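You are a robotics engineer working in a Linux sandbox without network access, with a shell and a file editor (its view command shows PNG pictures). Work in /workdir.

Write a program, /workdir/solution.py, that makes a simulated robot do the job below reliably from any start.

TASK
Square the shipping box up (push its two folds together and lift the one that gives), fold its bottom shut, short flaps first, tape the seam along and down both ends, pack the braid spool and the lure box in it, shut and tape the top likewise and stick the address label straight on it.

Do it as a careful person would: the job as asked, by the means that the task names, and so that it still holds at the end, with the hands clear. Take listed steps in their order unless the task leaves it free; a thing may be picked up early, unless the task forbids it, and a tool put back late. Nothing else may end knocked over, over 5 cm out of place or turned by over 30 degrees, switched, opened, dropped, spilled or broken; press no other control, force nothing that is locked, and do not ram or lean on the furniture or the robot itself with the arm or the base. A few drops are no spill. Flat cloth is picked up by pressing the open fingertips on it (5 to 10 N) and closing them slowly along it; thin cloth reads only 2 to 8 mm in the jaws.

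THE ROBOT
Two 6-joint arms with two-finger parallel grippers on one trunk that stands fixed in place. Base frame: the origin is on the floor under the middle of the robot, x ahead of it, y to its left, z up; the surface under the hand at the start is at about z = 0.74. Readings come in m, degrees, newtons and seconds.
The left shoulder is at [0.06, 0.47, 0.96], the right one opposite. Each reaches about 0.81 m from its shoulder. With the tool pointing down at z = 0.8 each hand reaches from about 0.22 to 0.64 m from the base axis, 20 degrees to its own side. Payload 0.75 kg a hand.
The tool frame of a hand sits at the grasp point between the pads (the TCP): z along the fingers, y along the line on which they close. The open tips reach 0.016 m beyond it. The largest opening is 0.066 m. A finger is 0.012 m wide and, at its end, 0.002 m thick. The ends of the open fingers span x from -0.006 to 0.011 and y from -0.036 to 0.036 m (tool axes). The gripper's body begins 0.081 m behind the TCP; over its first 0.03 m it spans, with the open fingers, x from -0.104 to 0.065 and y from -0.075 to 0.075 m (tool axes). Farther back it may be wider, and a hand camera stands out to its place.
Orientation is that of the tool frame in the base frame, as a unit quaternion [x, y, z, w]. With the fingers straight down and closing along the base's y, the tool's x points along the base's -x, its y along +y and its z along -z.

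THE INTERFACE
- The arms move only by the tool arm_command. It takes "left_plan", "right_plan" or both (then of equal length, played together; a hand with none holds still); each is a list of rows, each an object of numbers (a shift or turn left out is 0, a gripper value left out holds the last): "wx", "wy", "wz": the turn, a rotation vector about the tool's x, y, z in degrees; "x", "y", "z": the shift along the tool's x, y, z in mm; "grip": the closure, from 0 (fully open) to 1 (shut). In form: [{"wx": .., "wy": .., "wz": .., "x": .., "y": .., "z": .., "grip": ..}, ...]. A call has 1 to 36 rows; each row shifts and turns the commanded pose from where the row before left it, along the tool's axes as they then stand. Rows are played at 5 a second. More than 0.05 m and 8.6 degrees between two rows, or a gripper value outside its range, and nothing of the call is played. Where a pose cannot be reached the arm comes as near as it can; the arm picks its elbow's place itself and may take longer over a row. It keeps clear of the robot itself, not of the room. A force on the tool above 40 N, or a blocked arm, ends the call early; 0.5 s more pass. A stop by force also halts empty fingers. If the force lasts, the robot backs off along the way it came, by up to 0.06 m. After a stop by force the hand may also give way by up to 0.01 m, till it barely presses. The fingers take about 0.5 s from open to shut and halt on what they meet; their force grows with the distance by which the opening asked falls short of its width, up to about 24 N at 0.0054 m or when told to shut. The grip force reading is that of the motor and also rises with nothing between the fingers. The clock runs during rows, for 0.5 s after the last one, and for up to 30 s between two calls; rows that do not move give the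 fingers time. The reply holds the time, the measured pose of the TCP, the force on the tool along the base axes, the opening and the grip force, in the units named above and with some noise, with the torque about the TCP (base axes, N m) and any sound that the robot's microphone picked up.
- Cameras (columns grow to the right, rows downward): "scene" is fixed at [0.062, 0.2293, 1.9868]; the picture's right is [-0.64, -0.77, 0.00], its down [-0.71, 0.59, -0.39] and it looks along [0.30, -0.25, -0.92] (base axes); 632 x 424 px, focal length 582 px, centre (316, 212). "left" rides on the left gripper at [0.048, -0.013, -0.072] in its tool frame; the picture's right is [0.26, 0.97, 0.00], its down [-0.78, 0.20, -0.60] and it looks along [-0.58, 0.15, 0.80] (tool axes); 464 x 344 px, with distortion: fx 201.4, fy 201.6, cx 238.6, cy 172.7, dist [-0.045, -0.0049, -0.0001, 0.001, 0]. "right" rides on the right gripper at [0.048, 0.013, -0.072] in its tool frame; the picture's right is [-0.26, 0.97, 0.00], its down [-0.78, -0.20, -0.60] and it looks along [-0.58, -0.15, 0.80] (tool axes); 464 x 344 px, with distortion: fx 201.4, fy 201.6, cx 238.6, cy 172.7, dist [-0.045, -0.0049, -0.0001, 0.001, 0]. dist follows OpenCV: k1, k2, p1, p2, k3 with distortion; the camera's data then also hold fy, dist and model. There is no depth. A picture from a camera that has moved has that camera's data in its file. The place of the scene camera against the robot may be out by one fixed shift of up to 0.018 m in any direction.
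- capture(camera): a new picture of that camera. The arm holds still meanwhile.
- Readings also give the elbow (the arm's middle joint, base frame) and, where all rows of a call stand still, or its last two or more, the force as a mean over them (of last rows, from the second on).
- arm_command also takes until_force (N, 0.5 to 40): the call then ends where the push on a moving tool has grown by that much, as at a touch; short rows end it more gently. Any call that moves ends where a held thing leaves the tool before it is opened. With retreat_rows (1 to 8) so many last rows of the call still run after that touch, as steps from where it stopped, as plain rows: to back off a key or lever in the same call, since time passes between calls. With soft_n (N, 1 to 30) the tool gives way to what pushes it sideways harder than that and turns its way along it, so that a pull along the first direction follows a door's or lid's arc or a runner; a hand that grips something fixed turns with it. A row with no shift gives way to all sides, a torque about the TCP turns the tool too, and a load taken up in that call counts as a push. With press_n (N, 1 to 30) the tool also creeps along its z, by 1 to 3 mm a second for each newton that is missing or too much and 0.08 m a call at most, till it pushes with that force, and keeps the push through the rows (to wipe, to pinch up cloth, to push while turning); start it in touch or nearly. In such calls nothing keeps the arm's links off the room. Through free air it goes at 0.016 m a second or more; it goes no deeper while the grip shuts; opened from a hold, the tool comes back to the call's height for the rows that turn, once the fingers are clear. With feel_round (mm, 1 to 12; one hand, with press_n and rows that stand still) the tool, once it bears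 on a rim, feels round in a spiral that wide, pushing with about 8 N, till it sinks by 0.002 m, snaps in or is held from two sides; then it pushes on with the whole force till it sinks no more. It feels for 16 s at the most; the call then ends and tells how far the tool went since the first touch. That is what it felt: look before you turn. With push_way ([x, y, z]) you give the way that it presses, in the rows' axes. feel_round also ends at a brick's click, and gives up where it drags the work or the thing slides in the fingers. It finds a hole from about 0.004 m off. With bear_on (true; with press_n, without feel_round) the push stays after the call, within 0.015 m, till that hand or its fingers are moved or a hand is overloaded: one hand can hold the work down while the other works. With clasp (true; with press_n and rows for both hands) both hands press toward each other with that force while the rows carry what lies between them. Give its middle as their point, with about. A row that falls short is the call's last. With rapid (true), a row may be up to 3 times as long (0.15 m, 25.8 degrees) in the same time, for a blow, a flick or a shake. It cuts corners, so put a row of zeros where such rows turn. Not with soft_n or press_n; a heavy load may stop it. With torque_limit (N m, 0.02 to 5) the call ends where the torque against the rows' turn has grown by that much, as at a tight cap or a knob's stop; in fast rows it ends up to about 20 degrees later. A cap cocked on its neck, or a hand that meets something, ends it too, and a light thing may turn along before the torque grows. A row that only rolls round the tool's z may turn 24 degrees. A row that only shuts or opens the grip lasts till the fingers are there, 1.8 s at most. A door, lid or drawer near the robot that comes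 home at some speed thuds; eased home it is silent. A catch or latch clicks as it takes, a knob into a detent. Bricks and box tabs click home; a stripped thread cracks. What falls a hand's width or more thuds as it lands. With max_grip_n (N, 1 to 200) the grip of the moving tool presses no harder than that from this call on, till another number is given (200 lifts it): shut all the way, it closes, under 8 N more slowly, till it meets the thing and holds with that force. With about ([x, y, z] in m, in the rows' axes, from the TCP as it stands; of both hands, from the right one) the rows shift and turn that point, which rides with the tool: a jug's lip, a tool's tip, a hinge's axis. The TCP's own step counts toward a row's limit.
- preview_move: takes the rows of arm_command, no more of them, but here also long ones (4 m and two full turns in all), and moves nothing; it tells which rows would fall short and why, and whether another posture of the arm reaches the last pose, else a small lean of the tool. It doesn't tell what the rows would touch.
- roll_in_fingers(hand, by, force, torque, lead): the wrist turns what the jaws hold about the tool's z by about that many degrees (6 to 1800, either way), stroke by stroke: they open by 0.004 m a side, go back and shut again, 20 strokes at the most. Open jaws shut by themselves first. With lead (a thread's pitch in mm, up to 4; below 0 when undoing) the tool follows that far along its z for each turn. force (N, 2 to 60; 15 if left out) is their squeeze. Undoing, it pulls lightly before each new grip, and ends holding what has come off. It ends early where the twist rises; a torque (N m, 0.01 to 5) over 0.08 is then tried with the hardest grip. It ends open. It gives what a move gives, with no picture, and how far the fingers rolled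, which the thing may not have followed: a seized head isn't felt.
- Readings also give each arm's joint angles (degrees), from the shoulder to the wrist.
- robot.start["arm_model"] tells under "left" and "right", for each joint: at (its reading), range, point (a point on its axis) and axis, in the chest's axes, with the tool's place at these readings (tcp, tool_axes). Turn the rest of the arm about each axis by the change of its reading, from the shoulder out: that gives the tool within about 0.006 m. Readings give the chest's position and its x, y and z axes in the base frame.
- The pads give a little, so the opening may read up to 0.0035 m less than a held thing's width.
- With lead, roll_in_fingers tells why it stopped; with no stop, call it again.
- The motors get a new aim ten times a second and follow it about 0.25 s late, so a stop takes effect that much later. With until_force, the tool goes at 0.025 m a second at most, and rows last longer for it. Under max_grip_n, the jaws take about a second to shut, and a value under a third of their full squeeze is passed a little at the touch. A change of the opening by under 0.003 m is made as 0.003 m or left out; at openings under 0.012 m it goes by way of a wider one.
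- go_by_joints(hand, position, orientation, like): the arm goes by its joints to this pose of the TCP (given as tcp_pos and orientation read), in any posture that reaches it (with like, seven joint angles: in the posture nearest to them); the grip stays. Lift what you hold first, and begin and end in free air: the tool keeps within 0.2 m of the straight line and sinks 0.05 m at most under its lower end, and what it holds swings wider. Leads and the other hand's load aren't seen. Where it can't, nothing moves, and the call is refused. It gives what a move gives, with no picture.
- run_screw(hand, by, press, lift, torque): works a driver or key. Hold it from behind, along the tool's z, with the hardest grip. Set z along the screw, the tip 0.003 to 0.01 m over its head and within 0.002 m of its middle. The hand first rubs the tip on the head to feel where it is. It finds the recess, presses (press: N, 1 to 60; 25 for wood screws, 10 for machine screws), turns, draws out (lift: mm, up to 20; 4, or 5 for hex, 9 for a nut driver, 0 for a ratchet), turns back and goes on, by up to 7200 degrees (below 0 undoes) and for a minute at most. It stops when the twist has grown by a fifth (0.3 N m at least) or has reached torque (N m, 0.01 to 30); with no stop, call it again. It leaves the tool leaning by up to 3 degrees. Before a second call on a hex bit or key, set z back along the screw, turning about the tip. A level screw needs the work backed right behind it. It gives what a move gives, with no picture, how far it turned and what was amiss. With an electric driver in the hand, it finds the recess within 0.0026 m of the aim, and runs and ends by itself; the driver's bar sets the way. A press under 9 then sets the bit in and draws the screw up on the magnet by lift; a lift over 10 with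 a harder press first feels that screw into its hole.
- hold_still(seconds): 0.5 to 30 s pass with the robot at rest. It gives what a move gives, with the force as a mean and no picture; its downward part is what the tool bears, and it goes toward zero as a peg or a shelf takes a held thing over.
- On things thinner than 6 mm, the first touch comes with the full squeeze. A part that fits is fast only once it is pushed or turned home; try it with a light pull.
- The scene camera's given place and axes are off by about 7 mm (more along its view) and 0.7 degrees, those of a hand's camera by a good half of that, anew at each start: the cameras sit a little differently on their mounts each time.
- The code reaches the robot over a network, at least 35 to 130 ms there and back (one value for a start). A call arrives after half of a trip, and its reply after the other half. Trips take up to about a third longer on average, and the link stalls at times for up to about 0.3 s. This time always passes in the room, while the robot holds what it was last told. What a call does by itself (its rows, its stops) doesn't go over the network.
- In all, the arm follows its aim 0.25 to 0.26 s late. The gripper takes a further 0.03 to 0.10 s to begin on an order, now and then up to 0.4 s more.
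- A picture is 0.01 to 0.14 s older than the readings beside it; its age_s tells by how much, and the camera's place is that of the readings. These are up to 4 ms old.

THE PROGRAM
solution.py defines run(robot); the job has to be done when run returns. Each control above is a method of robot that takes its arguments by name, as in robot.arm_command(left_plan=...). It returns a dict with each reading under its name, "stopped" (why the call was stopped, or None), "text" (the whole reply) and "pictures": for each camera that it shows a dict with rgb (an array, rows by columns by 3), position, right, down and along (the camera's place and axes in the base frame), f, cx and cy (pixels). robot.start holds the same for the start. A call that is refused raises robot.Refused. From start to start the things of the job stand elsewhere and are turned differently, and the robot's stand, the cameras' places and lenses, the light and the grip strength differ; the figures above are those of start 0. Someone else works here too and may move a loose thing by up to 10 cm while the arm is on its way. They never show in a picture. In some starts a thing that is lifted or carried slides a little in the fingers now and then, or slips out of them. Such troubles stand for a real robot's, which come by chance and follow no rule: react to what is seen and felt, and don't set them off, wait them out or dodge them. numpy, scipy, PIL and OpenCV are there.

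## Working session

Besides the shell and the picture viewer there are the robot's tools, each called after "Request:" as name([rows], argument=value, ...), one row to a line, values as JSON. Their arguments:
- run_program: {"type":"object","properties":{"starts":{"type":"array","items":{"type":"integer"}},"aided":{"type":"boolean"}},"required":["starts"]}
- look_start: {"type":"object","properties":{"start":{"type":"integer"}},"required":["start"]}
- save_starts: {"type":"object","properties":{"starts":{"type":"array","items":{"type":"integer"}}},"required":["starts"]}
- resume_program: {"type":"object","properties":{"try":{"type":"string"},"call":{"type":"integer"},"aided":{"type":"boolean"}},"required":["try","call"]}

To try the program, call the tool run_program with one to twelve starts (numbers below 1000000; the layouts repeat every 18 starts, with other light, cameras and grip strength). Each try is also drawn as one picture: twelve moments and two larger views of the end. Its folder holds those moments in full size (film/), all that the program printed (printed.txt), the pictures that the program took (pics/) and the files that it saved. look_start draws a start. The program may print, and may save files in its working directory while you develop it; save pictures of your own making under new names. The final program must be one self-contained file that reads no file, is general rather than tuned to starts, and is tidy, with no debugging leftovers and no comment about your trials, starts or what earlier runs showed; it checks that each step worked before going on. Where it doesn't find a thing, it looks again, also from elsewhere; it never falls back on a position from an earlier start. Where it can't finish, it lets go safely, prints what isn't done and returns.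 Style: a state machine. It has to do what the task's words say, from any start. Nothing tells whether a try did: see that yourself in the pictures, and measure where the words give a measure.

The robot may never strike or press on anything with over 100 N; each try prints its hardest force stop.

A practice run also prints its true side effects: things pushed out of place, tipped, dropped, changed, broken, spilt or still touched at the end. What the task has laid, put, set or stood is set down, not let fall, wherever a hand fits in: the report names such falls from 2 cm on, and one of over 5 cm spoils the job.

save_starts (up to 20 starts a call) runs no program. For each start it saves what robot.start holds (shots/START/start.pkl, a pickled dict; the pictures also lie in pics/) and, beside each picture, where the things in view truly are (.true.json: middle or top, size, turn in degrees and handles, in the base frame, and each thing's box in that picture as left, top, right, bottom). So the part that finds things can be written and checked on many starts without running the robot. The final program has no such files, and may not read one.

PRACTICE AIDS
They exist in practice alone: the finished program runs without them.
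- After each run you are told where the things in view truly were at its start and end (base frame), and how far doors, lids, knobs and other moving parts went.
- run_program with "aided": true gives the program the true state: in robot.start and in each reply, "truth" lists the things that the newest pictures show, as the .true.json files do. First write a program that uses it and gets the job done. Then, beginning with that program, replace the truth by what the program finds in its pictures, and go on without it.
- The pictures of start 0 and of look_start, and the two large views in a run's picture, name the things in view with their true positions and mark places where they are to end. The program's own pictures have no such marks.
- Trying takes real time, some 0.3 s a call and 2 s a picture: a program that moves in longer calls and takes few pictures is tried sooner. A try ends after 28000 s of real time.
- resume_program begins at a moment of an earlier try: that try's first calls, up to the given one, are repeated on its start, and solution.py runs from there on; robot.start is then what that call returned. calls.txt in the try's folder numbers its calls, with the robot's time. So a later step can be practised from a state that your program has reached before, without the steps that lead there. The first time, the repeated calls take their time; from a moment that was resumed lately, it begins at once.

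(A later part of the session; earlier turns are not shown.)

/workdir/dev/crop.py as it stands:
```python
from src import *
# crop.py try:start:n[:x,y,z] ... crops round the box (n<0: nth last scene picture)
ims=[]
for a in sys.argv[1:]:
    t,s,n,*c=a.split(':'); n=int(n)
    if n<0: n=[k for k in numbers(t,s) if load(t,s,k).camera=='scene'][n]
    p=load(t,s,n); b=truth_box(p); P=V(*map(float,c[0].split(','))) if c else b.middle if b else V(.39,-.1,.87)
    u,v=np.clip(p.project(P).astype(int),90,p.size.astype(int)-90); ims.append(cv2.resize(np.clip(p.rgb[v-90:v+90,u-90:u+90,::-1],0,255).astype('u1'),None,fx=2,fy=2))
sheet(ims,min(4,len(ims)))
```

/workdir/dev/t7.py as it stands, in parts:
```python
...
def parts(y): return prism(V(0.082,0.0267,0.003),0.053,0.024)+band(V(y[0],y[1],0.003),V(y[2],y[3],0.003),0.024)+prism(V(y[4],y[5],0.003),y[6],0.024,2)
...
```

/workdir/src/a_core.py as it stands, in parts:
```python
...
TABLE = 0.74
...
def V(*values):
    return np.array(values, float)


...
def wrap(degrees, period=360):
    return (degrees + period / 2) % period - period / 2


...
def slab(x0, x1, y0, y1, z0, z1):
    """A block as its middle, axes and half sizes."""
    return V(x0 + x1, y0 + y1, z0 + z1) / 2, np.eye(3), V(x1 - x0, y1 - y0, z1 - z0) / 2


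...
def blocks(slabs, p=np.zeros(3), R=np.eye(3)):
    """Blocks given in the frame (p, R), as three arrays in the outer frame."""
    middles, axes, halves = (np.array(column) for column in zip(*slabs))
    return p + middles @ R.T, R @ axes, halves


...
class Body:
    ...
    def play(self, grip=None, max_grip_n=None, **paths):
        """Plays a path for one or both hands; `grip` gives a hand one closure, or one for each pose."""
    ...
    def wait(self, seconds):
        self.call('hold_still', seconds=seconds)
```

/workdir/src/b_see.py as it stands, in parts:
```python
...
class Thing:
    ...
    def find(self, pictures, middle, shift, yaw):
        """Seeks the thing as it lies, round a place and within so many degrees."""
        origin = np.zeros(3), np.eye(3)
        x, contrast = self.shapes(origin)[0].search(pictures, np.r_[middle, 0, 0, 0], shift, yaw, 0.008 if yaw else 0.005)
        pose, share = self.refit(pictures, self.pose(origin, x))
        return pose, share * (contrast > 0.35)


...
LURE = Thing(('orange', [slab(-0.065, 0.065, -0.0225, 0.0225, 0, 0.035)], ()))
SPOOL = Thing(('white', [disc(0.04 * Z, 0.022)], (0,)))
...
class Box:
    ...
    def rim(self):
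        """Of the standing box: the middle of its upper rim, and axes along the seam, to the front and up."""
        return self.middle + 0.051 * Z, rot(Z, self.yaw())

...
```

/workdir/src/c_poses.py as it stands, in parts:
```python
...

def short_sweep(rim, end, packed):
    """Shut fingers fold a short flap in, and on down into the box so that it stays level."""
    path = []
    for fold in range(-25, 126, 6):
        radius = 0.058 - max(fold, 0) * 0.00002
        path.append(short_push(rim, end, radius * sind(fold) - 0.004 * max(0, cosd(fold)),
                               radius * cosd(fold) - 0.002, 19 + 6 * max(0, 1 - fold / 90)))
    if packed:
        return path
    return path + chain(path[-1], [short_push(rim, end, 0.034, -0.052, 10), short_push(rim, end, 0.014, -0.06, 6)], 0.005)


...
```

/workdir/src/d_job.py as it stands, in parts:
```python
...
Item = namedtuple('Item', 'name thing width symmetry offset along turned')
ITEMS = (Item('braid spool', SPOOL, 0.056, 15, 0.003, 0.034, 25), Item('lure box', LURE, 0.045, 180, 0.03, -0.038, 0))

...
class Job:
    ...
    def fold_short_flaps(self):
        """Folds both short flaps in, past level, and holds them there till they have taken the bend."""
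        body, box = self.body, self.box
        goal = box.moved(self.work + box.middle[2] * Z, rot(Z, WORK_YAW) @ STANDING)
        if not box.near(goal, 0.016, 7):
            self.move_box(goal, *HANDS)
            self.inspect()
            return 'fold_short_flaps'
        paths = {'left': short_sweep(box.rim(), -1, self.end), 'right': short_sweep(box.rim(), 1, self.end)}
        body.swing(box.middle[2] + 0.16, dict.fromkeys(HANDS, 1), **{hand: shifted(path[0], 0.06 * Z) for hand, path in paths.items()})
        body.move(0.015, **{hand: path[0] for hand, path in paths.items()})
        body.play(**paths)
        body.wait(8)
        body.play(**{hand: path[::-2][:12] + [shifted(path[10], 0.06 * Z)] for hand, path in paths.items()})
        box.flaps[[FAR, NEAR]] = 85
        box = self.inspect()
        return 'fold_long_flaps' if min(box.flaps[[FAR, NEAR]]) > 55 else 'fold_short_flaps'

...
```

```bash
cd /workdir && cat src/d_job.py | tail -n +331; cat dev/mk.py; cat dev/H
```

```text
        near, share = GUN.refit(self.eyes.take('right'), gun)
        if share < 0.5 or steps_between(gun, near, 0.015, 8) > 1:
            return 'fetch_gun'
        gun = grippable(near)
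        self.gun_home = self.gun_home or gun
        body.move(right=backed(gun_grip(gun, 0), 0.05))
        body.settle('right')
        body.move(0.015, right=gun_grip(gun, 0))
        body.grip(10, right=1)
        if not self.holds_gun():
            body.grip(200, right=0)
            body.shift(right=0.1 * Z)
            return 'fetch_gun'
        body.press('right', 2 * Z)
        body.play(right=[gun_grip(gun, raised) for raised in range(3, 55, 3)])
        body.grip(200, right=1)
        body.press('right', 4 * Z)
        body.move(right=(V(0.40, -0.48, 1.07), body.want('right')[1]))
        self.held, self.aside = (V(0.009, 0, -0.003), gun_tool(np.eye(3), 42).T), 0.0
        return 'start_tape'

    def holds_gun(self):
        return 0.017 < self.body.opening('right') < 0.029

    def gun_pose(self, along, up, tilt, flex=0.0):
        """The right hand's pose that puts the roller at a place over the seam's line, if the gun gives by `flex` degrees."""
        m, S = self.box.rim()
        R = gun_axes(S, tilt - flex) @ self.held[1].T
        return m + S @ V(along, self.aside, up) - gun_axes(S, tilt) @ ROLLER - R @ self.held[0], R

    def roll(self, along, up, tilt, push=(0, 0), flex=0.0, step=0.008):
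        """Takes the roller to a place, pushing with so many newtons along the seam and upward; steers it on the seam."""
        m, S = self.box.rim()
        p, R = self.gun_pose(along, up, tilt, flex)
        grip, G = R @ self.held[0], R @ self.held[1]
        self.body.exert('right', (S @ V(push[0], 0, push[1]), grip + G @ ROLLER), (4 * Z, grip + G @ V(0.07, 0.01, 0)))
        self.body.move(step, 3, right=(p, R))
        p, R = self.body.pose('right')
        off = (p + R @ (self.held[0] + self.held[1] @ ROLLER) - m) @ S[:, 1]
        self.aside = np.clip(self.aside - 0.6 * off, -0.015, 0.015)

    def see_roller(self, *cameras):
        """Where the roller is from the middle of the seam. Also renews how the gun sits in the hand;
        by the hand's own camera alone only where it has clearly slid."""
        pictures = self.eyes.take('right', *cameras)
        for picture in pictures[1:]:
            picture.screens = joined(picture.screens, self.box.panels())
        p, R = pictures[0].tool
        spreads = (0.004, 0.001, 0.003, 5, 1, 6) if cameras else (0.002, 0.001, 0.0005, 5, 0.3, 2)
        (origin, G), share = GUN.fit(pictures, (p + R @ self.held[0], R @ self.held[1]), spreads, (30, 16, 8, 4, 3))
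        if share < 0.15 or not self.holds_gun():
            raise Trouble('the gun is not in the hand')
        held = R.T @ (origin - p), frame_y(R.T @ G[:, 2] * V(1, 0, 1), -Y)
        if cameras or steps_between(self.held, held, 0.006, 4.5) > 1:
            self.held = held
        self.flex = turn_of((R @ held[1]).T @ G)[2]
        m, S = self.box.rim()
        return S.T @ (origin + G @ ROLLER - m)

    def start_tape(self):
        """Sticks the tape on the far end, and rolls it up that and over the edge."""
        self.aside = 0.0
        self.body.swing(0.9, right=self.gun_pose(0.16, 0.035, 0))
        self.see_roller('left')
        self.roll(0.165, -0.015, -10, step=0.015)
        self.see_roller('left')
        self.roll(0.155, -0.05, -15, step=0.015)
        self.brace(3)
        for up, tilt in ((-0.048, -14), (-0.042, -12), (-0.022, -7), (0, 0)):
            self.roll(0.136, up, tilt, (-3.3, 0), 6.5)
        height = self.see_roller('left')[2]
        while height < 0.008 and up < 0.05:
            up += np.clip(0.012 - height, 0.005, 0.015)
            self.roll(0.133, up, 2, (-1.5, 0), 3)
            height = self.see_roller('left')[2]
        self.brace(0)
        self.roll(0.115, up + 0.003, 0)
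        self.level = 0.014
        self.roll(0.11, self.level, 0, (0, -5))
        self.roll_on(0.075, 0)
        self.see_roller('left')
        return 'finish_tape'

    def brace(self, force):
        """The left hand pushes along the seam, against the gun."""
        self.body.press('left', force * self.box.rim()[1][:, 0] - abs(force) * Z)
        self.body.move(rows=4, left=self.body.want('left'))

    def roll_on(self, along, tilt):
        self.level += np.clip(self.body.lag('right')[2], -0.004, 0.004)
        self.roll(along, self.level, tilt, (0, -5))

    def finish_tape(self):
        """The left hand moves aside; the gun goes on along the seam and down the near end, and cuts the tape."""
        body = self.body
        rim = self.box.rim()
        body.relax('left')
        body.shift(0.012, left=rim[1] @ V(-0.01, 0, 0.05))
        body.move(left=side_hold(rim, 0.03))
        body.move(0.01, left=side_hold(rim, -0.008))
        self.see_box(['scene'], place=0.008, yaw=3)
        for along, tilt in ((0.04, 10), (0, 18), (-0.04, 24), (-0.08, 30), (-0.112, 42)):
            self.roll_on(along, tilt)
            if along in (0, -0.08):
                self.see_roller()
        self.roll(-0.124, self.level - 0.004, 52, (0, -3))
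        self.roll(-0.135, -0.002, 60, (0, -2))
        self.roll(-0.136, -0.016, 64, (1.5, -1))
        self.brace(-2)
        along, flex = -0.133, 0.0
        for up in (-0.014, -0.016, -0.03, -0.044, -0.056):
            self.roll(along, up, 66, (3.5, 0), flex)
            along += np.clip(body.lag('right') @ rim[1][:, 0], -0.004, 0.004)
            self.see_roller()
            flex = np.clip(self.flex, -8, 0)
        for along, up, tilt in ((-0.17, -0.045, 58), (-0.19, -0.005, 35), (-0.22, 0.065, 15)):
            self.roll(along, up, tilt)
        return 'return_gun'

    def return_gun(self):
        """Sets the gun's nose down where it lay, and lowers the handle in a light grip."""
        body, home = self.body, self.gun_home
        body.relax('left')
        body.shift(0.015, left=0.05 * Z)
        body.swing(self.box.middle[2] + 0.1, left=PARK['left'])
        body.press('right', 4 * Z)
        self.aside = -0.2
        body.move(right=self.gun_pose(-0.1, 0.06, 0))
        body.move(right=self.gun_pose(0.1, max(0, 0.95 - self.box.rim()[0][2]), 0))
        body.swing(0.9, right=(V(0.40, -0.48, 1.07), gun_tool(home[1], 90)))
        self.see_roller()
        tip = self.held[1].T @ (TIP - self.held[0])
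        raised = math.degrees(math.asin(self.held[1][2, 0]))
        body.move(right=backed(gun_grip(home, raised, tip), 0.02))
        body.press('right', 2 * Z)
        body.move(0.006, right=gun_grip(home, raised, tip))
        body.grip(10, right=1)
        body.play(right=[gun_grip(home, angle, tip) for angle in np.linspace(raised, 0, 17)])
        body.relax('right')
        body.grip(200, right=0)
        body.shift(right=0.1 * Z)
        return 'check_tape'

    def check_tape(self):
        rim = self.box.rim()
        self.body.swing(rim[0][2] + 0.1, dict.fromkeys(HANDS, 0), **{hand: end_look(hand, rim) for hand in HANDS})
        box = self.see_box(['scene', *HANDS], scan=[FRONT, BACK], place=0.015, yaw=5, flaps=(4, 0, 4, 0))
        places = [(along, 0) for along in np.linspace(-0.1, 0.1, 6)]
        places += itertools.product((-0.122, 0.122), (0.014, 0.03, 0.047)[:3 if self.tries() == 1 else 2])
        if all([tape_shown(self.pictures, box.rim(), *place) for place in places]):
            box.flaps[:4] = 90
            return 'pick_label' if self.end else 'turn_over'
        return None

    # ---- packing

    def turn_over(self):
        """Clasps the box between the two hands, lifts it, turns it over and sets it down on its bottom."""
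        body, box = self.body, self.box
        low, high, end = box.middle - 0.019 * Z, V(0.38, -0.04, 0.99), PACK_PLACE + 0.019 * Z
        keys = np.array([(*low, box.yaw(), 0, 36, 6), (*low + 0.02 * Z, box.yaw(), 0, 34, 0), (*low + 0.09 * Z, box.yaw() + 10, 0, 15, 0),
                         (*high, 0, 0, 0, 0), (*high, 0, -90, 0, 0), (*high, 0, -180, 0, 0),
                         (*end + V(0, -0.025, 0.085), 0, -180, 0, 0), (*end + V(0, -0.025, 0.025), 0, -180, -30, 0),
                         (*end + 0.012 * Z, 0, -180, -36, -3), (*end - 0.004 * Z, 0, -180, -38, -8)])

        def hands(key, gap=0.0, up=0.0):
            return {hand: shifted(clasp(hand, key, gap), up * Z) for hand in HANDS}
        body.swing(1.0, dict.fromkeys(HANDS, 0), **hands(keys[0], 0.03, 0.09))
        if not self.see_box(['scene'], place=0.01, yaw=3).near(box, 0.012, 5):
            return 'turn_over'
        body.move(**hands(keys[0], 0.025))
        body.move(0.006, **hands(keys[0]))
        for first, last in zip([keys[0], *keys], keys):
            for hand, side in zip(HANDS, (-1, 1)):
                body.press(hand, 6 * side * rot(Z, last[3]) @ Y)
            path = [hands(key) for key in np.linspace(first, last, 11)[1:]]
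            body.play(**{hand: [poses[hand] for poses in path] for hand in HANDS})
        body.relax(*HANDS)
        body.move(rows=8, **hands(keys[-1]))
        body.move(0.008, **hands(keys[-1], 0.015, 0.005))
        body.move(**hands(keys[-1], 0.04, 0.15))
        self.box, self.end = Box(PACK_PLACE, STANDING, 180 - box.corner, [0] * 4 + [90] * 4), 1
        return 'place_box'

    def place_box(self):
        box = self.inspect()
        goal = box.moved(PACK_PLACE, STANDING)
        if box.near(goal, 0.016, 8):
            self.park('right')
            return 'pick_item'
        self.move_box(goal, *HANDS)
        return 'place_box'

    def look_left(self):
        """Pictures of the table's left part, from another place at each try."""
        target = (V(0.42, 0.16, 0.76), V(0.36, 0.26, 0.76), V(0.40, 0.06, 0.76))[(self.tries() - 1) % 3]
        self.body.swing(0.97, {'left': 0}, left=look('left', target, facing(unit(V(-0.5, 1, 0)), 8), 0.36, 18))
        pictures = self.eyes.take('left', 'scene')
        for picture in pictures:
            picture.screens = joined(picture.screens, self.box.panels())
        return pictures

    def pick_item(self):
        body, item = self.body, ITEMS[self.packed]
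        pictures = self.look_left()
        (p, R), share = item.thing.find(pictures, V(0.38, 0.16, TABLE), 0.25, 90 * (item.thing is LURE))
        if share < 0.5:
            return 'pick_item'
        solids = [tuple(column[::3] for column in self.box.panels())]
        label, share = LABEL.find(pictures, V(0.57, 0.15, LABEL_Z), 0.2, 40)
        if share > 0.4:
            solids.append(blocks([slab(-0.057, 0, -0.038, 0.038, -0.03, 0), slab(-0.034, 0.085, -0.06, 0.06, -0.075, 0)], *label))
        if item.thing is SPOOL:
            lure, share = LURE.find(pictures, V(0.38, 0.16, TABLE), 0.25, 90)
            if share > 0.4:
                solids.append(blocks(LURE.parts[0][1], *lure))

        def grip(turned):
            toward = rot(Z, turned) @ R[:, 0]
            return wrist_toward(p - item.offset * toward + 0.015 * Z, toward, 25)
        turned = roomiest(range(0, 360, item.symmetry), grip, joined(*solids))
        body.swing(0.95, left=shifted(grip(turned), 0.2 * Z))
        body.move(left=shifted(grip(turned), 0.075 * Z))
        body.settle('left')
        near, share = item.thing.refit(self.eyes.take('left'), (p, R))
        if share < 0.5 or steps_between((p, R), near, 0.015, 10) > 1:
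            body.shift(left=0.125 * Z)
            return 'pick_item'
        p, R = near
        body.move(left=shifted(grip(turned), 0.045 * Z))
        body.settle('left')
        body.move(0.01, left=grip(turned))
        body.grip(12, left=1)
        if not self.holds(item):
            body.grip(left=0)
        body.press('left', Z)
        body.shift(0.02, left=0.22 * Z)
        self.offset = item.offset
        return 'place_item' if self.holds(item) else 'pick_item'

    def holds(self, item):
        return -0.014 < self.body.opening('left') - item.width < 0.004

    def place_item(self):
        body, item = self.body, ITEMS[self.packed]

        def over(z, leaning=25, across=-0.03):
            S = self.box.rim()[1]
            return wrist_toward(self.box.middle + S @ V(item.along, across, z - TOP_UP_Z), rot(Z, item.turned) @ S[:, 1], leaning)
        body.swing(0.96, left=over(0.975, 32, 0.06))
        self.see_box(['scene', 'left'], place=0.01, yaw=3)
        body.move(left=over(0.97, 35))
        body.move(0.015, left=over(0.9, 28))
        self.eyes.take('left')
        body.track(2, left=[over(z) for z in np.linspace(0.88, 0.764, 10)])
        body.relax('left')
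        body.grip(200, left=1 - min(item.width + 0.011, 0.066) / 0.066)
        body.move(0.015, left=over(0.88))
        body.move(left=over(0.96, 30, 0), grip={'left': 0})
        pictures = self.eyes.take('left', 'scene')
        self.packed += 1
        return 'pick_item' if self.packed < len(ITEMS) else 'shut_top'

    def shut_top(self):
        self.inspect()
        return 'fold_short_flaps'

    # ---- labelling

    def pick_label(self):
        return None


def run(robot):
    Job(robot).run()
import sys,glob,pickle
# mk.py [final] [stop=state[:end]] [from=try:start:state[:end[:nth]]] [as=state]
src=''.join(open(f).read() for f in sorted(glob.glob('/workdir/src/[a-z]_*.py')))
A=dict((a.split('=')+[''])[:2] for a in sys.argv[1:])
if 'final' not in A:
    st=(A.get('stop','')+':0').split(':'); res=None
    if 'from' in A:
        t,s,state,*more=A['from'].split(':'); d=glob.glob(f'/workdir/runs/{int(t):03d}_start{s}')[0]; H=pickle.load(open(d+'/hist.pkl','rb'))
        ns=[n for n,(k,p) in H.items() if k==state and pickle.loads(p)[2]['end']==int((more+[0])[0])]; n=ns[int(more[1]) if len(more)>1 else 0]
        res=(n,H[n][1],A.get('as')); print(d.split('/')[-1],n)
    src+=open('/workdir/dev/wrap.py').read()+f'\nSTOP={(st[0],int(st[1]))!r}\nRESUME={res!r}\n'
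    if 'x' in A: src+=open('/workdir/dev/'+A['x']).read()
compile(src,'s','exec'); open('/workdir/solution.py','w').write(src)
#!/bin/bash
# very compact log
C=300 /workdir/dev/G "$@" | grep -v '^ *File\|^ *[~^]\+$\|^    [a-z].*(' | sed -E 's/ w6[0-9.]* g[0-9]*//g; s/ g[0-9]+//g; s/ F [-0-9]* [-0-9]* [-0-9]*//g; s/ \[90 90 90 90\]//; s/ t[0-9]+ \|/ |/; s/ yaw / y/' | cut -c1-${C:-150}
```

```bash
cd /workdir && ls runs | tail -30 | tr '\n' ' '; cat dev/wrap.py; cat dev/G; for t in 074 075 076 077 078; do grep -l fold_short runs/${t}_*/log.txt; done
```

```text
067_start4 068_start0 068_start1 068_start6 069_start0 069_start1 069_start6 070_start1 071_start1 072_start0 072_start17 072_start5 073_start0 074_start0 075_start0 076_start0 077_start0 078_start0 079_start0 080_start0 081_start0 082_start0 083_start0 084_start0 085_start0 086_start0 087_start0 088_start0 089_start0 090_start0 
# ======== development wrapper
import pickle,time
np.set_printoptions(suppress=True,linewidth=200)
LOG=open('log.txt','w')
def log(*a): print(*a,file=LOG,flush=True)
class D: n=0; truth=[]; job=None; hist={}; pics=[]; cpu=0
def mm(v): return ' '.join(str(int(round(x*1000))) for x in v)
def thing(name): return next((t for t in D.truth or [] if t['name']==name),None)
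def true_box():
    T=D.truth or []
    W={t['name'].split()[2]:t for t in T if t['name'].startswith('shipping box') and t['name'].endswith('wall') and 'axis' in t}
    F={t['name'].split()[2]+t['name'].split()[3][0]:t for t in T if t['name'].startswith('shipping box') and t['name'].endswith('flap')}
    if not W or not F: return None
    k,w=next(iter(W.items())); x=-unit(w['axis']); al=w['now'] if k!='back' else 180-w['now']; fl=np.full(8,np.nan); out=[]
    for name,t in F.items():
        ax=unit(t['axis']); ax=unit(ax-x*(ax@x)); side=name[:-1]; s=1 if name[-1]=='b' else -1; tdir=ax*s
        fl[(0 if s>0 else 4)+('front','left','back','right').index(side)]=t['now']
        y={'front':tdir,'back':-tdir,'left':rot(x,-(180-al))@tdir,'right':rot(x,al)@tdir}[side]
        B=np.column_stack([x,y,np.cross(x,y)]); d=V(0,-cosd(al),sind(al))*0.17; n=V(0,sind(al),cosd(al))*0.002
        m={'front':V(0,0,-.002),'back':d+V(0,0,0.002),'left':V(0,.12,0)+d/2+n,'right':V(0,-.12,0)+d/2-n}[side]
        out.append((V(*t['pivot'])-B@(m-d/2+V(-s*(0.051 if side in('front','back') else 0.047),0,0)),B))
    u,_,vt=np.linalg.svd(sum(o[1] for o in out))
    b=Box(np.mean([o[0] for o in out],0),u@vt,al,fl)
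    return Box(b.middle,b.axes@rot(Z,180),180-al,fl[[4,7,6,5,0,3,2,1]]) if b.axes[2,0]>0.5 else b
def fl(b): return ' '.join('?' if np.isnan(v) else f'{v:.0f}' for v in b.flaps)
def boxline(b): return f"{mm(b.middle)} yaw {heading(b.axes[:,1]):.0f} up {b.axes[2,0]:.2f} c{b.corner:.0f} [{fl(b)}]"
def true_gun(tool,shift=0):
    t=thing('red tape gun')
    if not t: return None
    P,R=tool; c=V(*t['centre'])+shift; h=V(*t['handles'][0])+shift; gy=-R[:,1]; d=c-h; gx=unit(d-gy*(d@gy)); gz=np.cross(gx,gy)
    de=math.degrees(math.atan2(d@gy,d@gx))-10.4; G=rot(gz,de)@np.column_stack([gx,gy,gz])
    return c+G@V(-0.05,-0.017,0),G,math.degrees(math.atan2(gx@R[:,0],gx@R[:,2])),de
_call=Body.call; D.was=''
def call(self,name,**kw):
    r=_call(self,name,**kw); D.n+=1
    if 'truth' in r: D.truth=r['truth']
    if name=='capture': log(f"#{D.n} cap {kw['camera']}"); return r
    hands=[h for h in HANDS if h+'_plan' in kw or kw.get('hand')==h]
    o=f"#{D.n} t{r['t']:.0f}"
    for h in hands: o+=f" |{h[0]} {mm(self.pose(h)[0])} e {mm(self.lag(h))} F {' '.join(f'{v:.0f}' for v in r[h+'_ft_force'])} w{self.opening(h)*1000:.1f} g{r[h+'_grip_force']:.0f}"
    if 'right' in hands and 0.015<self.opening('right')<0.03 and thing('red tape gun'):
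        tool=self.pose('right'); g=true_gun(tool,getattr(D.job,'dev_shift',0)); o+=f" GUN {mm(tool[1].T@(g[0]-tool[0]))} psi {g[2]:.0f} de {g[3]:.0f}"
        b=true_box()
        if b and g[0][2]>0.9:
            m=b.middle+0.051*Z+getattr(D.job,'dev_shift',0); S=rot(Z,wrap(heading(b.axes[:,1])+35,180)-35); gx=S.T@g[1][:,0]
            o+=f" Q {mm(S.T@(g[0]+g[1]@V(0.19,-0.033,0.003)-m))} tilt {math.degrees(math.atan2(gx[0],-gx[2])):.0f} off {math.degrees(math.asin(gx[1])):.0f}"
    b=true_box(); now=boxline(b) if b else ''
    if D.job and D.job.state in('pick_item','place_item','pick_label','stick_label','turn_over'):
        for k in (['address label'] if 'label' in D.job.state else ['braid spool','lure box']):
            t=thing(k); v=t and f" {k[:1].upper()} {mm(t['centre'])} y{t['yaw']:.0f} t{t['tilt']:.0f}"
            if v and v!=D.__dict__.get(k): o+=v; setattr(D,k,v)
    if now!=D.was: o+=' || '+now
    D.was=now; log(o)
    extra=[l for l in r['text'].split('\n') if not l.startswith(('t:','left_','right_','chest','left joints','right joints','stops so far','stopped in'))]
    if extra or r['stopped']: log('    !!',str(r['stopped'])[:150],str(extra)[:260])
    return r
Body.call=call
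_take=Eyes.take
def take(self,*cams):
    ps=_take(self,*cams)
    for p in ps: pickle.dump((p.camera,np.clip(p.rgb,0,255).astype('u1'),p.f,p.centre,p.pose,getattr(p,'tool',None),p.screens,D.truth),open(f'p{D.n-len(ps)+1+ps.index(p):04d}.pkl','wb'))
    return ps
Eyes.take=take
_fit=Shape.fit
def fit(self,pictures,values,spread,*a,**k):
    r=_fit(self,pictures,values,spread,*a,**k); log(f"      fit {self.colour} share {r[1]:.2f}"); return r
Shape.fit=fit
_see=Job.see_box
def see(self,*a,**k):
    b=_see(self,*a,**k); t=true_box()
    if t and not hasattr(self,'dev_shift'): self.dev_shift=(b.middle-t.middle)*V(1,1,0)
    log('      seen',boxline(b),*(('ERR',mm(b.middle-t.middle),turn_of(b.axes@t.axes.T).round(1),f'c{b.corner-t.corner:.0f}') if t else ())); return b
Job.see_box=see
_roller=Job.see_roller
def roller(self,*a):
    r=_roller(self,*a); log('      roller',mm(r),'held',mm(self.held[0]),round(math.degrees(math.acos(self.held[1][2,0]))),'aside',round(self.aside*1000),'flex',round(self.flex)); return r
Job.see_roller=roller
_tfit=Thing.refit
def tfit(self,*a):
    r=_tfit(self,*a); log('      thing',mm(r[0][0]),round(heading(r[0][1][:,0]))); return r
Thing.refit=tfit
_ts=tape_shown
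def tape_shown(p,rim,a,d):
    r=_ts(p,rim,a,d)
    if not r: log('      TAPE missing',round(a*1000),round(d*1000),r)
    return r
_step=Job.step
def step(self,state):
    robot=self.body.robot; last=self.body.last; self.body.robot=None; self.body.last=None
    D.hist[D.n]=(state,pickle.dumps(Job.__dict__ and flatten(self))); self.body.robot=robot; self.body.last=last; pickle.dump(D.hist,open('hist.pkl','wb'))
    log(f"== {state} end {self.end} at call {D.n} cpu {time.process_time():.0f}")
    if state==STOP[0] and self.end==STOP[1]: return None
    r=_step(self,state)
    if state=='survey':
        for k,e in self.eyes.errors.items(): log('   ',k,(e*np.where(np.abs(Eyes.ARM_SPREAD[-len(e):])<0.1,1000,1)).round(1))
    return r
Job.step=step
def flatten(o):
    if type(o).__name__ in('Job','Body','Eyes','Arm','Box','Gun','Item'): return ('@',type(o).__name__,{k:flatten(v) for k,v in o.__dict__.items() if not(isinstance(o,Eyes) and k=='body') and k not in('seen','pictures')})
    if isinstance(o,dict): return {k:flatten(v) for k,v in o.items()}
    return o
def restore(o,into=None):
    if isinstance(o,tuple) and len(o)==3 and isinstance(o[0],str) and o[0]=='@':
        x=into if into is not None else object.__new__(globals()[o[1]])
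        for k,v in o[2].items():
            if k not in('robot','last'): setattr(x,k,restore(v,getattr(x,k,None) if k in('body','eyes') else None))
        return x
    if isinstance(o,dict): return {k:restore(v) for k,v in o.items()}
    return o
def run(robot):
    D.truth=robot.start.get('truth')
    if RESUME:
        D.n=RESUME[0]
        if 'left_tcp_pos' not in robot.start: robot.start=robot.hold_still(seconds=0.5); D.n+=1
    job=D.job=Job(robot)
    if RESUME:
        job.dev_shift=V(-0.006,0.001,0)
        restore(pickle.loads(RESUME[1]),job); job.visits[job.state,job.end+job.packed]-=1; job.state=RESUME[2] or job.state
    try: job.run()
    except Exception as e:
        import traceback; log(traceback.format_exc()); print('EXC',repr(e)[:200])
#!/bin/bash
# compact log
W=400 /workdir/dev/L "$@" | sed -E 's/ w[0-9.]+ g[0-9]+ GUN/ GUN/; s/ up -?1.00//; s/ [-0-9?]+ [-0-9?]+ [-0-9?]+ [-0-9?]+\]/]/; s/!! None //' | awk '/^ +fit /{f=f" "$4; next} {if(f!=""){sub(/^ +/,"   "); print $0" <"f">"; f=""} else print}' | cut -c1-${C:-170}
```

```bash
cd /workdir && for d in $(grep -l "== fold_short" runs/07*/log.txt runs/068*/log.txt runs/069*/log.txt| xargs -n1 dirname); do t=${d#runs/}; echo $t; dev/H ${t%%_*} ${t##*start} "== fold_short" 12 | head -12; done | head -50; dev/H 089 0 "== pick_item" 90 | grep -v cap | head -64
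```

```text
073_start0ls: cannot access '/workdir/runs/059_start0': No such file or directory
grep: /log.txt: No such file or directory
grep: /printed.txt: No such file or directory
/workdir/dev/L: line 3: printf: 089: invalid octal number
ls: cannot access '/workdir/runs/000_start0': No such file or directory
grep: /log.txt: No such file or directory
grep: /printed.txt: No such file or directory
```

```bash
cd /workdir && cat dev/L; dev/H 73 0 "== fold_short" 16; dev/H 89 0 "== pick_item" 110 | grep -v cap | head -74
```

```text
#!/bin/bash
# L try start [from-pattern] [lines] : the log of a try
d=$(ls -d /workdir/runs/$(printf %03d $1)_start$2); grep -v ' cap ' $d/log.txt | sed -n "/${3:-.}/,\$p" | head -${4:-200} | cut -c1-${W:-190}; grep -v '^ *File\|^ *[~^]\+$' $d/printed.txt | tail -${P:-0} | cut -c1-200
== fold_short_flaps end 0 at call 95 cpu 7
#96 |l 263 -14 1050 e -1 0 -2 w0.0 |r 500 -201 1034 e -4 0 -12 w0.0
#97 |l 263 -14 993 e -1 -1 1 w0.0 |r 514 -195 990 e 0 1 -2 w0.0 || 395 -104 876 y-36 c89 [-1 0 -29 -0]
#98 |l 319 -43 898 e 17 -2 15 w0.0 |r 457 -146 892 e -19 22 9 w0.0 || 396 -95 876 y-37 c86 [-2 144 -30 142]
#99 || 396 -95 876 y-37 c86 [-2 144 -30 142]
#100 |l 311 -48 1039 e 0 0 -8 w0.0 |r 464 -162 1051 e -3 0 4 w0.0 || 393 -101 876 y-38 c88 [-1 91 -30 91]
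#101 |l 311 49 1141 e -2 3 -11 w0.0 |r 350 -242 1173 e -2 1 0 w0.0
   seen 387 -99 876 y-37 c87 [-1 84 -30 72] ERR -6 2 0 [0.  0.  0.2] c-0 < 0.88 0.87>
== fold_long_flaps end 0 at call 104 cpu 9
#105 |r 301 -220 1036 e -2 0 2 w52.6
#106 |r 317 -198 986 e -2 1 0 w52.6
#107 |r 317 -198 986 e -2 1 -1 w2.6 || 393 -100 876 y-37 c88 [-1 90 -30 91]
#108 |l 416 34 1051 e 2 -1 -3 w0.0
#109 |l 416 34 1005 e 1 0 1 w0.0 |r 323 -189 991 e -2 1 0 w2.6 || 394 -100 878 y-37 c88 [-1 87 -22 86]
== pick_item end 1 at call 249 cpu 5
#250 |l 363 245 1016 e 3 1 -1 || 366 -88 792 y0 c92 [1 0 0 -0]
   thing 352 66 740 0 < 1.00>
   thing 513 138 815 0 < 0.76>
   thing 285 140 740 -87 < 0.91>
#253 |l 351 68 969 e 1 -2 0 || 366 -88 792 y0 c92 [1 0 0 -0]
#254 |l 350 68 846 e 0 -2 1 || 366 -88 792 y0 c92 [1 0 0 -0]
#255 |l 350 68 844 e 0 -2 0
#256 |l 349 71 842 e -1 1 -2
   thing 352 68 740 0 < 1.00>
#258 |l 349 70 814 e -1 -1 0 || 366 -88 793 y0 c92 [1 0 ? -0]
#259 |l 349 70 769 e -1 -1 0
#260 |l 349 70 768 e -2 -1 -2 w50.6 B 357 67 760 y-86 t0
#261 |l 351 71 985 e 0 0 -4 w50.6 B 359 68 978 y-86 t0 || 366 -88 792 y0 c92 [1 0 0 -0]
== place_item end 1 at call 261 cpu 8
#262 |l 392 -18 990 e 1 1 2 w50.6 B 401 -23 983 y-91 t7 || 366 -88 792 y0 c92 [1 0 0 -0]
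   seen 360 -88 793 y0 c92 [2 0 1 0] ERR -6 0 1 [ 0.  -0.  -0.1] c0 < 0.72>
#265 |l 392 -110 984 e 1 0 1 w50.6 B 401 -114 977 y-91 t11
#266 |l 394 -110 917 e 3 0 3 w50.6 B 404 -114 909 y-91 t4
#268 |l 393 -112 886 e 2 -1 4 w50.6 B 402 -115 878 y-91 t1 || 366 -88 793 y0 c92 [1 0 0 -0]
#269 |l 393 -115 859 e 2 -3 3 w50.6 B 402 -118 851 y-90 t1 || 366 -88 792 y0 c92 [1 0 0 -0]
#270 |l 394 -118 839 e 2 -6 9 w50.6 B 403 -121 831 y-91 t2
#271 |l 392 -115 813 e 1 -4 8 w50.6 B 401 -118 804 y-91 t2
#272 |l 389 -110 776 e -2 1 -2 w50.6 B 398 -113 768 y-91 t1
#273 |l 390 -110 776 e -1 1 -2 B 395 -113 766 y-91 t6
#274 |l 393 -112 891 e 1 0 -4 B 394 -113 766 y-91 t6 || 366 -88 793 y0 c92 [1 0 0 -0]
#275 |l 393 -80 969 e 2 1 -5 || 366 -88 792 y0 c92 [1 0 0 -0]
== pick_item end 1 at call 277 cpu 9
#278 |l 361 245 1016 e 1 2 -2 || 366 -88 792 y0 c92 [1 0 0 -0]
   thing 285 140 740 -87 < 0.91>
   thing 513 138 815 0 < 0.75>
#281 |l 288 117 967 e 2 0 -2 || 366 -88 792 y0 c92 [1 0 0 -0]
#282 |l 286 116 843 e 0 0 -2 || 366 -88 792 y0 c92 [1 0 0 -0]
#283 |l 285 116 843 e -1 -1 -2
#284 |l 286 118 842 e 0 1 -2
   thing 284 140 740 -87 < 1.00>
#286 |l 287 118 816 e 1 1 1 || 366 -88 793 y0 c92 [1 0 ? -0]
#287 |l 286 117 814 e 0 0 0
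#288 |l 284 115 770 e -1 -2 1
#289 |l 286 116 769 e 0 -1 -1 w43.9 L 290 140 758 y-87 t0
#290 |l 285 117 987 e 0 1 -2 w43.9 L 290 141 976 y-87 t0 || 366 -88 792 y0 c92 [1 0 0 -0]
== place_item end 1 at call 290 cpu 11
#291 |l 322 -17 989 e 0 3 1 w43.9 L 328 5 974 y-89 t7 || 366 -88 792 y0 c92 [1 0 0 -0]
   seen 360 -87 793 y1 c92 [2 0 1 0] ERR -6 1 1 [ 0.  -0.   0.3] c0 < 0.84>
#294 |l 323 -106 987 e 0 2 4 w43.9 L 329 -85 971 y-89 t10
#295 |l 325 -108 917 e 3 1 3 w43.9 L 332 -85 904 y-89 t3
#297 |l 325 -111 886 e 3 0 5 w43.9 L 332 -86 874 y-89 t0 || 366 -88 793 y0 c92 [1 0 0 -0]
#298 |l 322 -112 859 e -1 -2 3 w43.9 L 328 -88 847 y-88 t1 || 366 -88 792 y0 c92 [1 0 0 -0]
#299 |l 322 -112 832 e 0 -1 2 w43.9 L 328 -88 820 y-88 t1
#300 |l 323 -113 806 e 1 -2 2 w43.9 L 329 -88 794 y-89 t1
#301 |l 322 -114 782 e 0 -3 3 w43.9 L 328 -89 769 y-89 t1
#302 |l 321 -113 779 e -1 -2 0 w55.9 B 397 -114 767 y-91 t6 L 328 -89 765 y-89 t0
#303 |l 323 -111 890 e 1 0 -4 w55.9 || 366 -88 793 y0 c92 [1 0 0 -0]
#304 |l 323 -80 972 e 1 -1 -2 || 366 -88 792 y0 c92 [1 0 0 -0]
== shut_top end 1 at call 306 cpu 11
#307 |l 286 89 1029 e 2 2 -2 |r 319 -224 1091 e -3 1 0 || 366 -88 792 y0 c92 [1 0 0 -0]
   seen 360 -87 793 y0 c92 [2 1 1 0] ERR -6 1 1 [ 0.  -0.  -0.2] c-0 < 0.96 0.96>
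== fold_short_flaps end 1 at call 310 cpu 15
#311 |l 279 -4 970 e 2 1 3 w52.9 |r 372 -170 969 e -2 2 2 w53.0 || 366 -88 792 y0 c92 [1 0 0 -0]
#312 |l 278 -3 915 e 1 0 3 w52.9 |r 370 -171 914 e -4 2 2 w53.0
#313 |l 277 -3 914 e 1 0 2 w2.5 |r 370 -172 914 e -3 1 2 w2.6 || 366 -87 792 y0 c92 [2 0 3 -0]
#314 |l 370 4 915 e 0 2 3 w2.5 |r 349 -190 914 e -3 3 2 w2.6 || 397 -111 793 y-34 c92 [2 0 0 -0]
#315 |l 372 4 911 e 2 3 -1 w39.5 |r 349 -190 913 e -3 3 1 w39.6 || 397 -110 792 y-35 c92 [1 0 0 -0]
#316 |l 370 7 957 e 1 7 -10 w39.5 |r 348 -191 966 e -4 1 0 w39.6
#317 |l 316 61 1031 e 1 1 -1 w39.5 |r 348 -252 1092 e -4 2 2 w39.6 || 397 -111 792 y-35 c92 [1 0 0 -0]
   seen 390 -110 793 y-35 c93 [3 0 2 -1] ERR -7 0 1 [-0. -0. -0.] c0 < 0.97 0.97>
== fold_short_flaps end 1 at call 320 cpu 18
#321 |l 262 -23 971 e 0 -1 3 w0.0 |r 514 -197 972 e -4 2 3 w0.0 || 397 -111 792 y-34 c92 [1 0 0 -0]
#322 |l 263 -23 912 e 1 0 3 w0.0 |r 516 -197 913 e -2 2 4 w0.0
#323 |l 327 -69 833 e 3 -3 8 w0.0 |r 453 -152 831 e -2 4 6 w0.0 || 395 -112 792 y-35 c92 [0 120 0 115]
#324 || 395 -112 792 y-35 c92 [0 120 0 117]
#325 |l 312 -54 967 e 2 2 3 w0.0 |r 465 -164 962 e -4 2 -2 w0.0 || 395 -112 792 y-35 c92 [0 72 0 70]
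#326 |l 317 64 1030 e 2 -1 -2 w0.0 |r 351 -248 1091 e -2 1 0 w0.0 || 396 -112 792 y-35 c92 [0 72 0 70]
   seen 388 -111 793 y-35 c93 [2 85 1 85] ERR -7 1 1 [-0.  -0.  -0.3] c1 < 0.97 0.97>
```

```bash
cd /workdir && python3 - <<'E'
import re
def sub(f,a,b,n=1):
    s=open(f).read(); assert s.count(a)>=1,(f,a); assert n==0 or s.count(a)==n,(a,s.count(a)); open(f,'w').write(s.replace(a,b))
open('dev/ed.py','w').write('''def sub(f,a,b,n=1):
    f='/workdir/'+({'a':'src/a_core.py','b':'src/b_see.py','c':'src/c_poses.py','d':'src/d_job.py','w':'dev/wrap.py'}.get(f,f))
    s=open(f).read(); assert s.count(a)>=1,(f,a); assert n==0 or s.count(a)==n,(a,s.count(a)); open(f,'w').write(s.replace(a,b))
def between(f,a,b,new):
    f='/workdir/'+({'a':'src/a_core.py','b':'src/b_see.py','c':'src/c_poses.py','d':'src/d_job.py','w':'dev/wrap.py'}.get(f,f))
    s=open(f).read(); assert s.count(a)==1,(a,s.count(a)); i=s.index(a); j=s.index(b,i+1); open(f,'w').write(s[:i]+new+s[j:])
''')
sub('src/c_poses.py',"def short_sweep(rim, end, packed):","def short_sweep(rim, end):")
sub('src/c_poses.py',"    if packed:\n        return path\n","")
sub('src/d_job.py',"short_sweep(box.rim(), -1, self.end), 'right': short_sweep(box.rim(), 1, self.end)","short_sweep(box.rim(), -1), 'right': short_sweep(box.rim(), 1)")
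sub('src/d_job.py',"        body.play(**paths)\n        body.wait(8)\n","        body.play(**paths)\n        body.wait(1)\n")
sub('src/d_job.py',"ITEMS = (Item('braid spool', SPOOL, 0.056, 15, 0.003, 0.034, 25), Item('lure box', LURE, 0.045, 180, 0.03, -0.038, 0))","ITEMS = (Item('lure box', LURE, 0.045, 180, 0.03, -0.046, 0), Item('braid spool', SPOOL, 0.056, 15, 0.003, 0.014, 10))")
sub('src/d_job.py',"""        if item.thing is SPOOL:
            lure, share = LURE.find(pictures, V(0.38, 0.16, TABLE), 0.25, 90)
            if share > 0.4:
                solids.append(blocks(LURE.parts[0][1], *lure))
""","""        if item.thing is LURE:
            spool, share = SPOOL.find(pictures, V(0.38, 0.16, TABLE), 0.25, 0)
            if share > 0.4:
                solids.append(blocks([slab(-0.028, 0.028, -0.028, 0.028, 0, 0.04)], *spool))
""")
E
python3 dev/mk.py from=89:0:pick_item:1 stop=pick_label:1
```

```text
089_start0 249
```

Request:
resume_program(try="089_start0", call=249, aided=true)

```text
start 0: the program ran to its end; ended at 700 s after 93 calls; force stops 0; side effects: order carton back top is still touched; order carton front top is still touched; picture: runs/091_start0/film.png
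truly, at the start (base frame, m): shipping box middle [0.4, -0.09, 0.742], turned -90.0 degrees; braid spool middle [0.358, 0.067, 0.76], turned -87.0 degrees; shipping box inside top [0.355, -0.09, 0.828], turned -90.0 degrees; lure box middle [0.29, 0.14, 0.757], turned -87.0 degrees; address label middle [0.52, 0.14, 0.815], turned -90.0 degrees; shipping box front bottom flap middle [0.306, -0.09, 0.742], turned to 0.0 degrees (shut 90.0, open 0.0); shipping box left bottom flap middle [0.31, -0.055, 0.749], turned to 0.0 degrees (shut 90.0, open 0.0); shipping box back bottom flap middle [0.306, -0.26, 0.752], turned to 0.0 degrees (shut 90.0, open 0.0); shipping box left wall middle [0.4, -0.055, 0.749], turned to 2.0 degrees (shut 90.0, open 0.0); shipping box back wall middle [0.4, -0.26, 0.752], turned to 178.0 degrees (shut 90.0, open 0.0); shipping box front top flap middle [0.494, -0.09, 0.742], turned to 0.0 degrees (shut 90.0, open 0.0); shipping box left top flap middle [0.49, -0.055, 0.749], turned to 0.0 degrees (shut 90.0, open 0.0); shipping box back top flap middle [0.494, -0.26, 0.752], turned to 0.0 degrees (shut 90.0, open 0.0); label feeder middle [0.546, 0.14, 0.777], turned -90.0 degrees; red tape gun middle [0.414, -0.491, 0.769], turned 10.0 degrees; leaflet middle [0.734, -0.175, 0.873], turned -90.0 degrees
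truly, at the end (base frame, m): shipping box middle [0.446, -0.057, 0.807], turned -35.0 degrees; braid spool middle [0.397, -0.158, 0.771], turned -140.0 degrees; shipping box inside top [0.399, -0.125, 0.755], turned -35.0 degrees; lure box middle [0.353, -0.096, 0.772], turned 52.0 degrees; address label middle [0.52, 0.14, 0.815], turned -90.0 degrees; shipping box back top flap middle [0.342, -0.212, 0.885], turned to -7.6 degrees (shut 90.0, open 0.0); shipping box front top flap middle [0.44, -0.067, 0.9], turned to 3.8 degrees (shut 90.0, open 0.0); shipping box left top flap middle [0.33, -0.087, 0.857], turned to 75.6 degrees (shut 90.0, open 0.0); shipping box back wall middle [0.35, -0.201, 0.792], turned to 91.3 degrees (shut 90.0, open 0.0); shipping box right top flap middle [0.46, -0.179, 0.852], turned to 82.4 degrees (shut 90.0, open 0.0); shipping box left wall middle [0.298, -0.059, 0.8], turned to 88.7 degrees (shut 90.0, open 0.0); shipping box front bottom flap middle [0.424, -0.089, 0.753], turned to 90.1 degrees (shut 90.0, open 0.0); shipping box left bottom flap middle [0.336, -0.08, 0.753], turned to 89.8 degrees (shut 90.0, open 0.0); shipping box back bottom flap middle [0.377, -0.162, 0.745], turned to 90.1 degrees (shut 90.0, open 0.0); shipping box right wall middle [0.498, -0.199, 0.8], turned to 88.7 degrees (shut 90.0, open 0.0); shipping box right bottom flap middle [0.464, -0.172, 0.753], turned to 89.8 degrees (shut 90.0, open 0.0)
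truly, parts that move: shipping box front bottom flap turns from 90 (shut) to 0 (open) degrees: 0 at the start, 0 to 90.3 on the way, 90.1 at the end; shipping box left bottom flap turns from 90 (shut) to 0 (open) degrees: 0 at the start, 0 to 90 on the way, 89.8 at the end; shipping box back bottom flap turns from 90 (shut) to 0 (open) degrees: 0 at the start, 0 to 90.2 on the way, 90.1 at the end; shipping box left wall turns from 90 (shut) to 0 (open) degrees: 2 at the start, 2 to 88.7 on the way, 88.7 at the end; shipping box back wall turns from 90 (shut) to 0 (open) degrees: 178 at the start, 91.3 to 178 on the way, 91.3 at the end; shipping box front top flap turns from 90 (shut) to 0 (open) degrees: 0 at the start, 0 to 3.9 on the way, 3.8 at the end; shipping box left top flap turns from 90 (shut) to 0 (open) degrees: 0 at the start, -0.7 to 130.7 on the way, 75.6 at the end; shipping box back top flap turns from 90 (shut) to 0 (open) degrees: 0 at the start, -10.2 to 2.1 on the way, -7.6 at the end
EXC Blocked('stopped in row 2 (left hand): the arm was blocked; the commanded pose is now the measured one')
```

```bash
cd /workdir && dev/H 91 0 "== place_item" 110 | grep -v cap | sed -n '11,13p;34,75p'; cd dev; python3 crop.py 91:0:-1
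```

```text
#273 |l 310 -111 779 e -4 0 1 w55.9 L 317 -89 765 y90 t0 || 362 -88 792 y1 c92 [1 0 0 -1]
#274 |l 312 -112 890 e -2 -1 -5 w55.9 || 362 -89 793 y1 c92 [1 0 0 -1]
#275 |l 313 -79 971 e 0 1 -3 || 362 -88 792 y1 c92 [1 0 0 -1]
#298 |l 368 -113 884 e 0 -1 2 w50.8 B 376 -115 874 y-106 t0
#299 |l 366 -114 859 e -2 -2 3 w50.8 B 374 -116 849 y-107 t0 || 362 -88 792 y1 c92 [1 0 0 -1]
#300 |l 366 -114 831 e -2 -2 1 w50.8 B 373 -117 822 y-107 t0
#301 |l 369 -116 810 e 1 -4 6 w50.8 B 377 -119 801 y-106 t1 || 362 -89 792 y1 c92 [1 0 0 -1]
#302 |l 372 -114 785 e 4 -1 6 w50.8 B 380 -115 775 y-106 t1 L 319 -89 765 y90 t6
#303 |l 370 -111 779 e 2 1 1 B 378 -115 766 y-106 t4 L 307 -90 765 y89 t0
#304 |l 368 -112 889 e 0 0 -6 L 306 -89 765 y89 t0
#305 |l 369 -81 969 e 2 0 -5
== shut_top end 1 at call 307 cpu 5
#308 |l 284 87 1028 e 4 1 -4 |r 315 -225 1091 e -2 2 0 || 362 -89 792 y1 c92 [1 0 0 -1]
   seen 355 -88 793 y0 c92 [2 0 1 -0] ERR -7 0 1 [ 0.  -0.  -0.3] c0 < 0.94 0.94>
== fold_short_flaps end 1 at call 311 cpu 8
#312 |l 273 -6 968 e 2 1 1 w52.8 |r 366 -172 968 e -3 1 1 w53.0 || 362 -88 792 y1 c92 [1 0 0 -1]
#313 |l 272 -5 913 e 1 0 1 w52.8 |r 365 -172 913 e -3 2 1 w53.0
#314 |l 272 -4 911 e 1 1 0 w2.5 |r 365 -173 912 e -3 1 0 w2.6 || 361 -87 792 y1 c92 [2 0 2 -1]
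#315 |l 370 1 912 e 0 0 0 w2.5 |r 348 -191 912 e -3 2 0 w2.6 || 396 -114 793 y-35 c92 [2 0 1 -1]
#316 |l 370 2 912 e 0 0 0 w39.5 |r 348 -192 911 e -4 1 -1 w39.6 || 395 -114 792 y-35 c92 [1 0 1 -1]
#317 |l 368 5 954 e -1 5 -13 w39.5 |r 348 -191 966 e -4 1 -1 w39.6
#318 |l 315 60 1028 e 0 0 -3 w39.5 |r 349 -251 1091 e -3 3 0 w39.6 || 395 -115 792 y-35 c92 [1 0 1 -1]
   seen 389 -114 793 y-35 c92 [3 1 2 -1] ERR -6 0 1 [-0. -0.  0.] c-0 < 0.96 0.96>
== fold_short_flaps end 1 at call 321 cpu 12
#322 |l 261 -26 970 e 0 1 1 w0.0 |r 512 -202 972 e -4 2 3 w0.0 || 396 -115 792 y-35 c92 [1 0 1 -1]
#323 |l 261 -27 910 e 0 -1 1 w0.0 |r 512 -202 911 e -4 2 2 w0.0
#324 |l 322 -61 823 e 22 -7 23 w0.0 |r 459 -158 808 e -18 19 8 w0.0 || 396 -111 792 y-36 c92 [-0 144 0 131]
#325 || 396 -111 792 y-36 c92 [-0 145 0 131]
#326 |l 310 -60 959 e 1 0 -5 w0.0 |r 464 -169 961 e -4 2 -3 w0.0 || 401 -120 792 y-36 c92 [-0 82 0 76]
#327 |l 315 61 1029 e 1 1 -3 w0.0 |r 349 -252 1090 e -2 1 0 w0.0 || 401 -121 792 y-36 c92 [-0 82 0 76]
   seen 394 -120 793 y-36 c93 [5 85 1 85] ERR -8 1 1 [-0.  -0.  -0.2] c1 < 0.97 0.95>
== fold_long_flaps end 1 at call 330 cpu 15
#331 |r 354 -195 968 e -3 1 1 w52.5 || 402 -120 792 y-36 c92 [-0 82 0 76]
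#332 |r 353 -197 913 e -3 1 1 w52.5
#333 |r 353 -197 913 e -3 1 1 w2.6 || 402 -120 792 y-36 c92 [-0 82 1 76]
#334 |l 418 13 970 e 1 0 -1 w0.0
#335 |l 418 14 921 e 1 0 0 w0.0 |r 339 -217 910 e -3 1 2 w3.4 || 400 -123 798 y-36 c92 [-0 82 -10 76]
#336 |l 403 -7 921 e 1 0 0 w0.0
#337 |l 397 -16 921 e 2 0 0 w0.0 || 400 -123 798 y-36 c92 [0 82 -10 76]
#338 |l 398 -18 919 e 10 6 1 w0.0 || 400 -123 797 y-36 c92 [1 82 -10 76]
#339 |l 400 -23 916 e 17 10 3 w0.0 || 399 -124 799 y-36 c92 [1 82 -8 76]
#340 |l 400 -29 913 e 23 12 6 w0.0 || 398 -126 802 y-36 up -0.99 c92 [1 82 -6 76]
#341 |l 401 -31 904 e 28 17 5 w0.0 || 398 -127 802 y-36 up -0.99 c92 [1 82 -5 76]
#342 |l 402 -32 898 e 33 21 9 w0.0 || 398 -129 800 y-35 c91 [4 82 -8 76]
    !! stopped in row 2 (left hand): the arm was blocked; the commanded pose is now the measured one []
```

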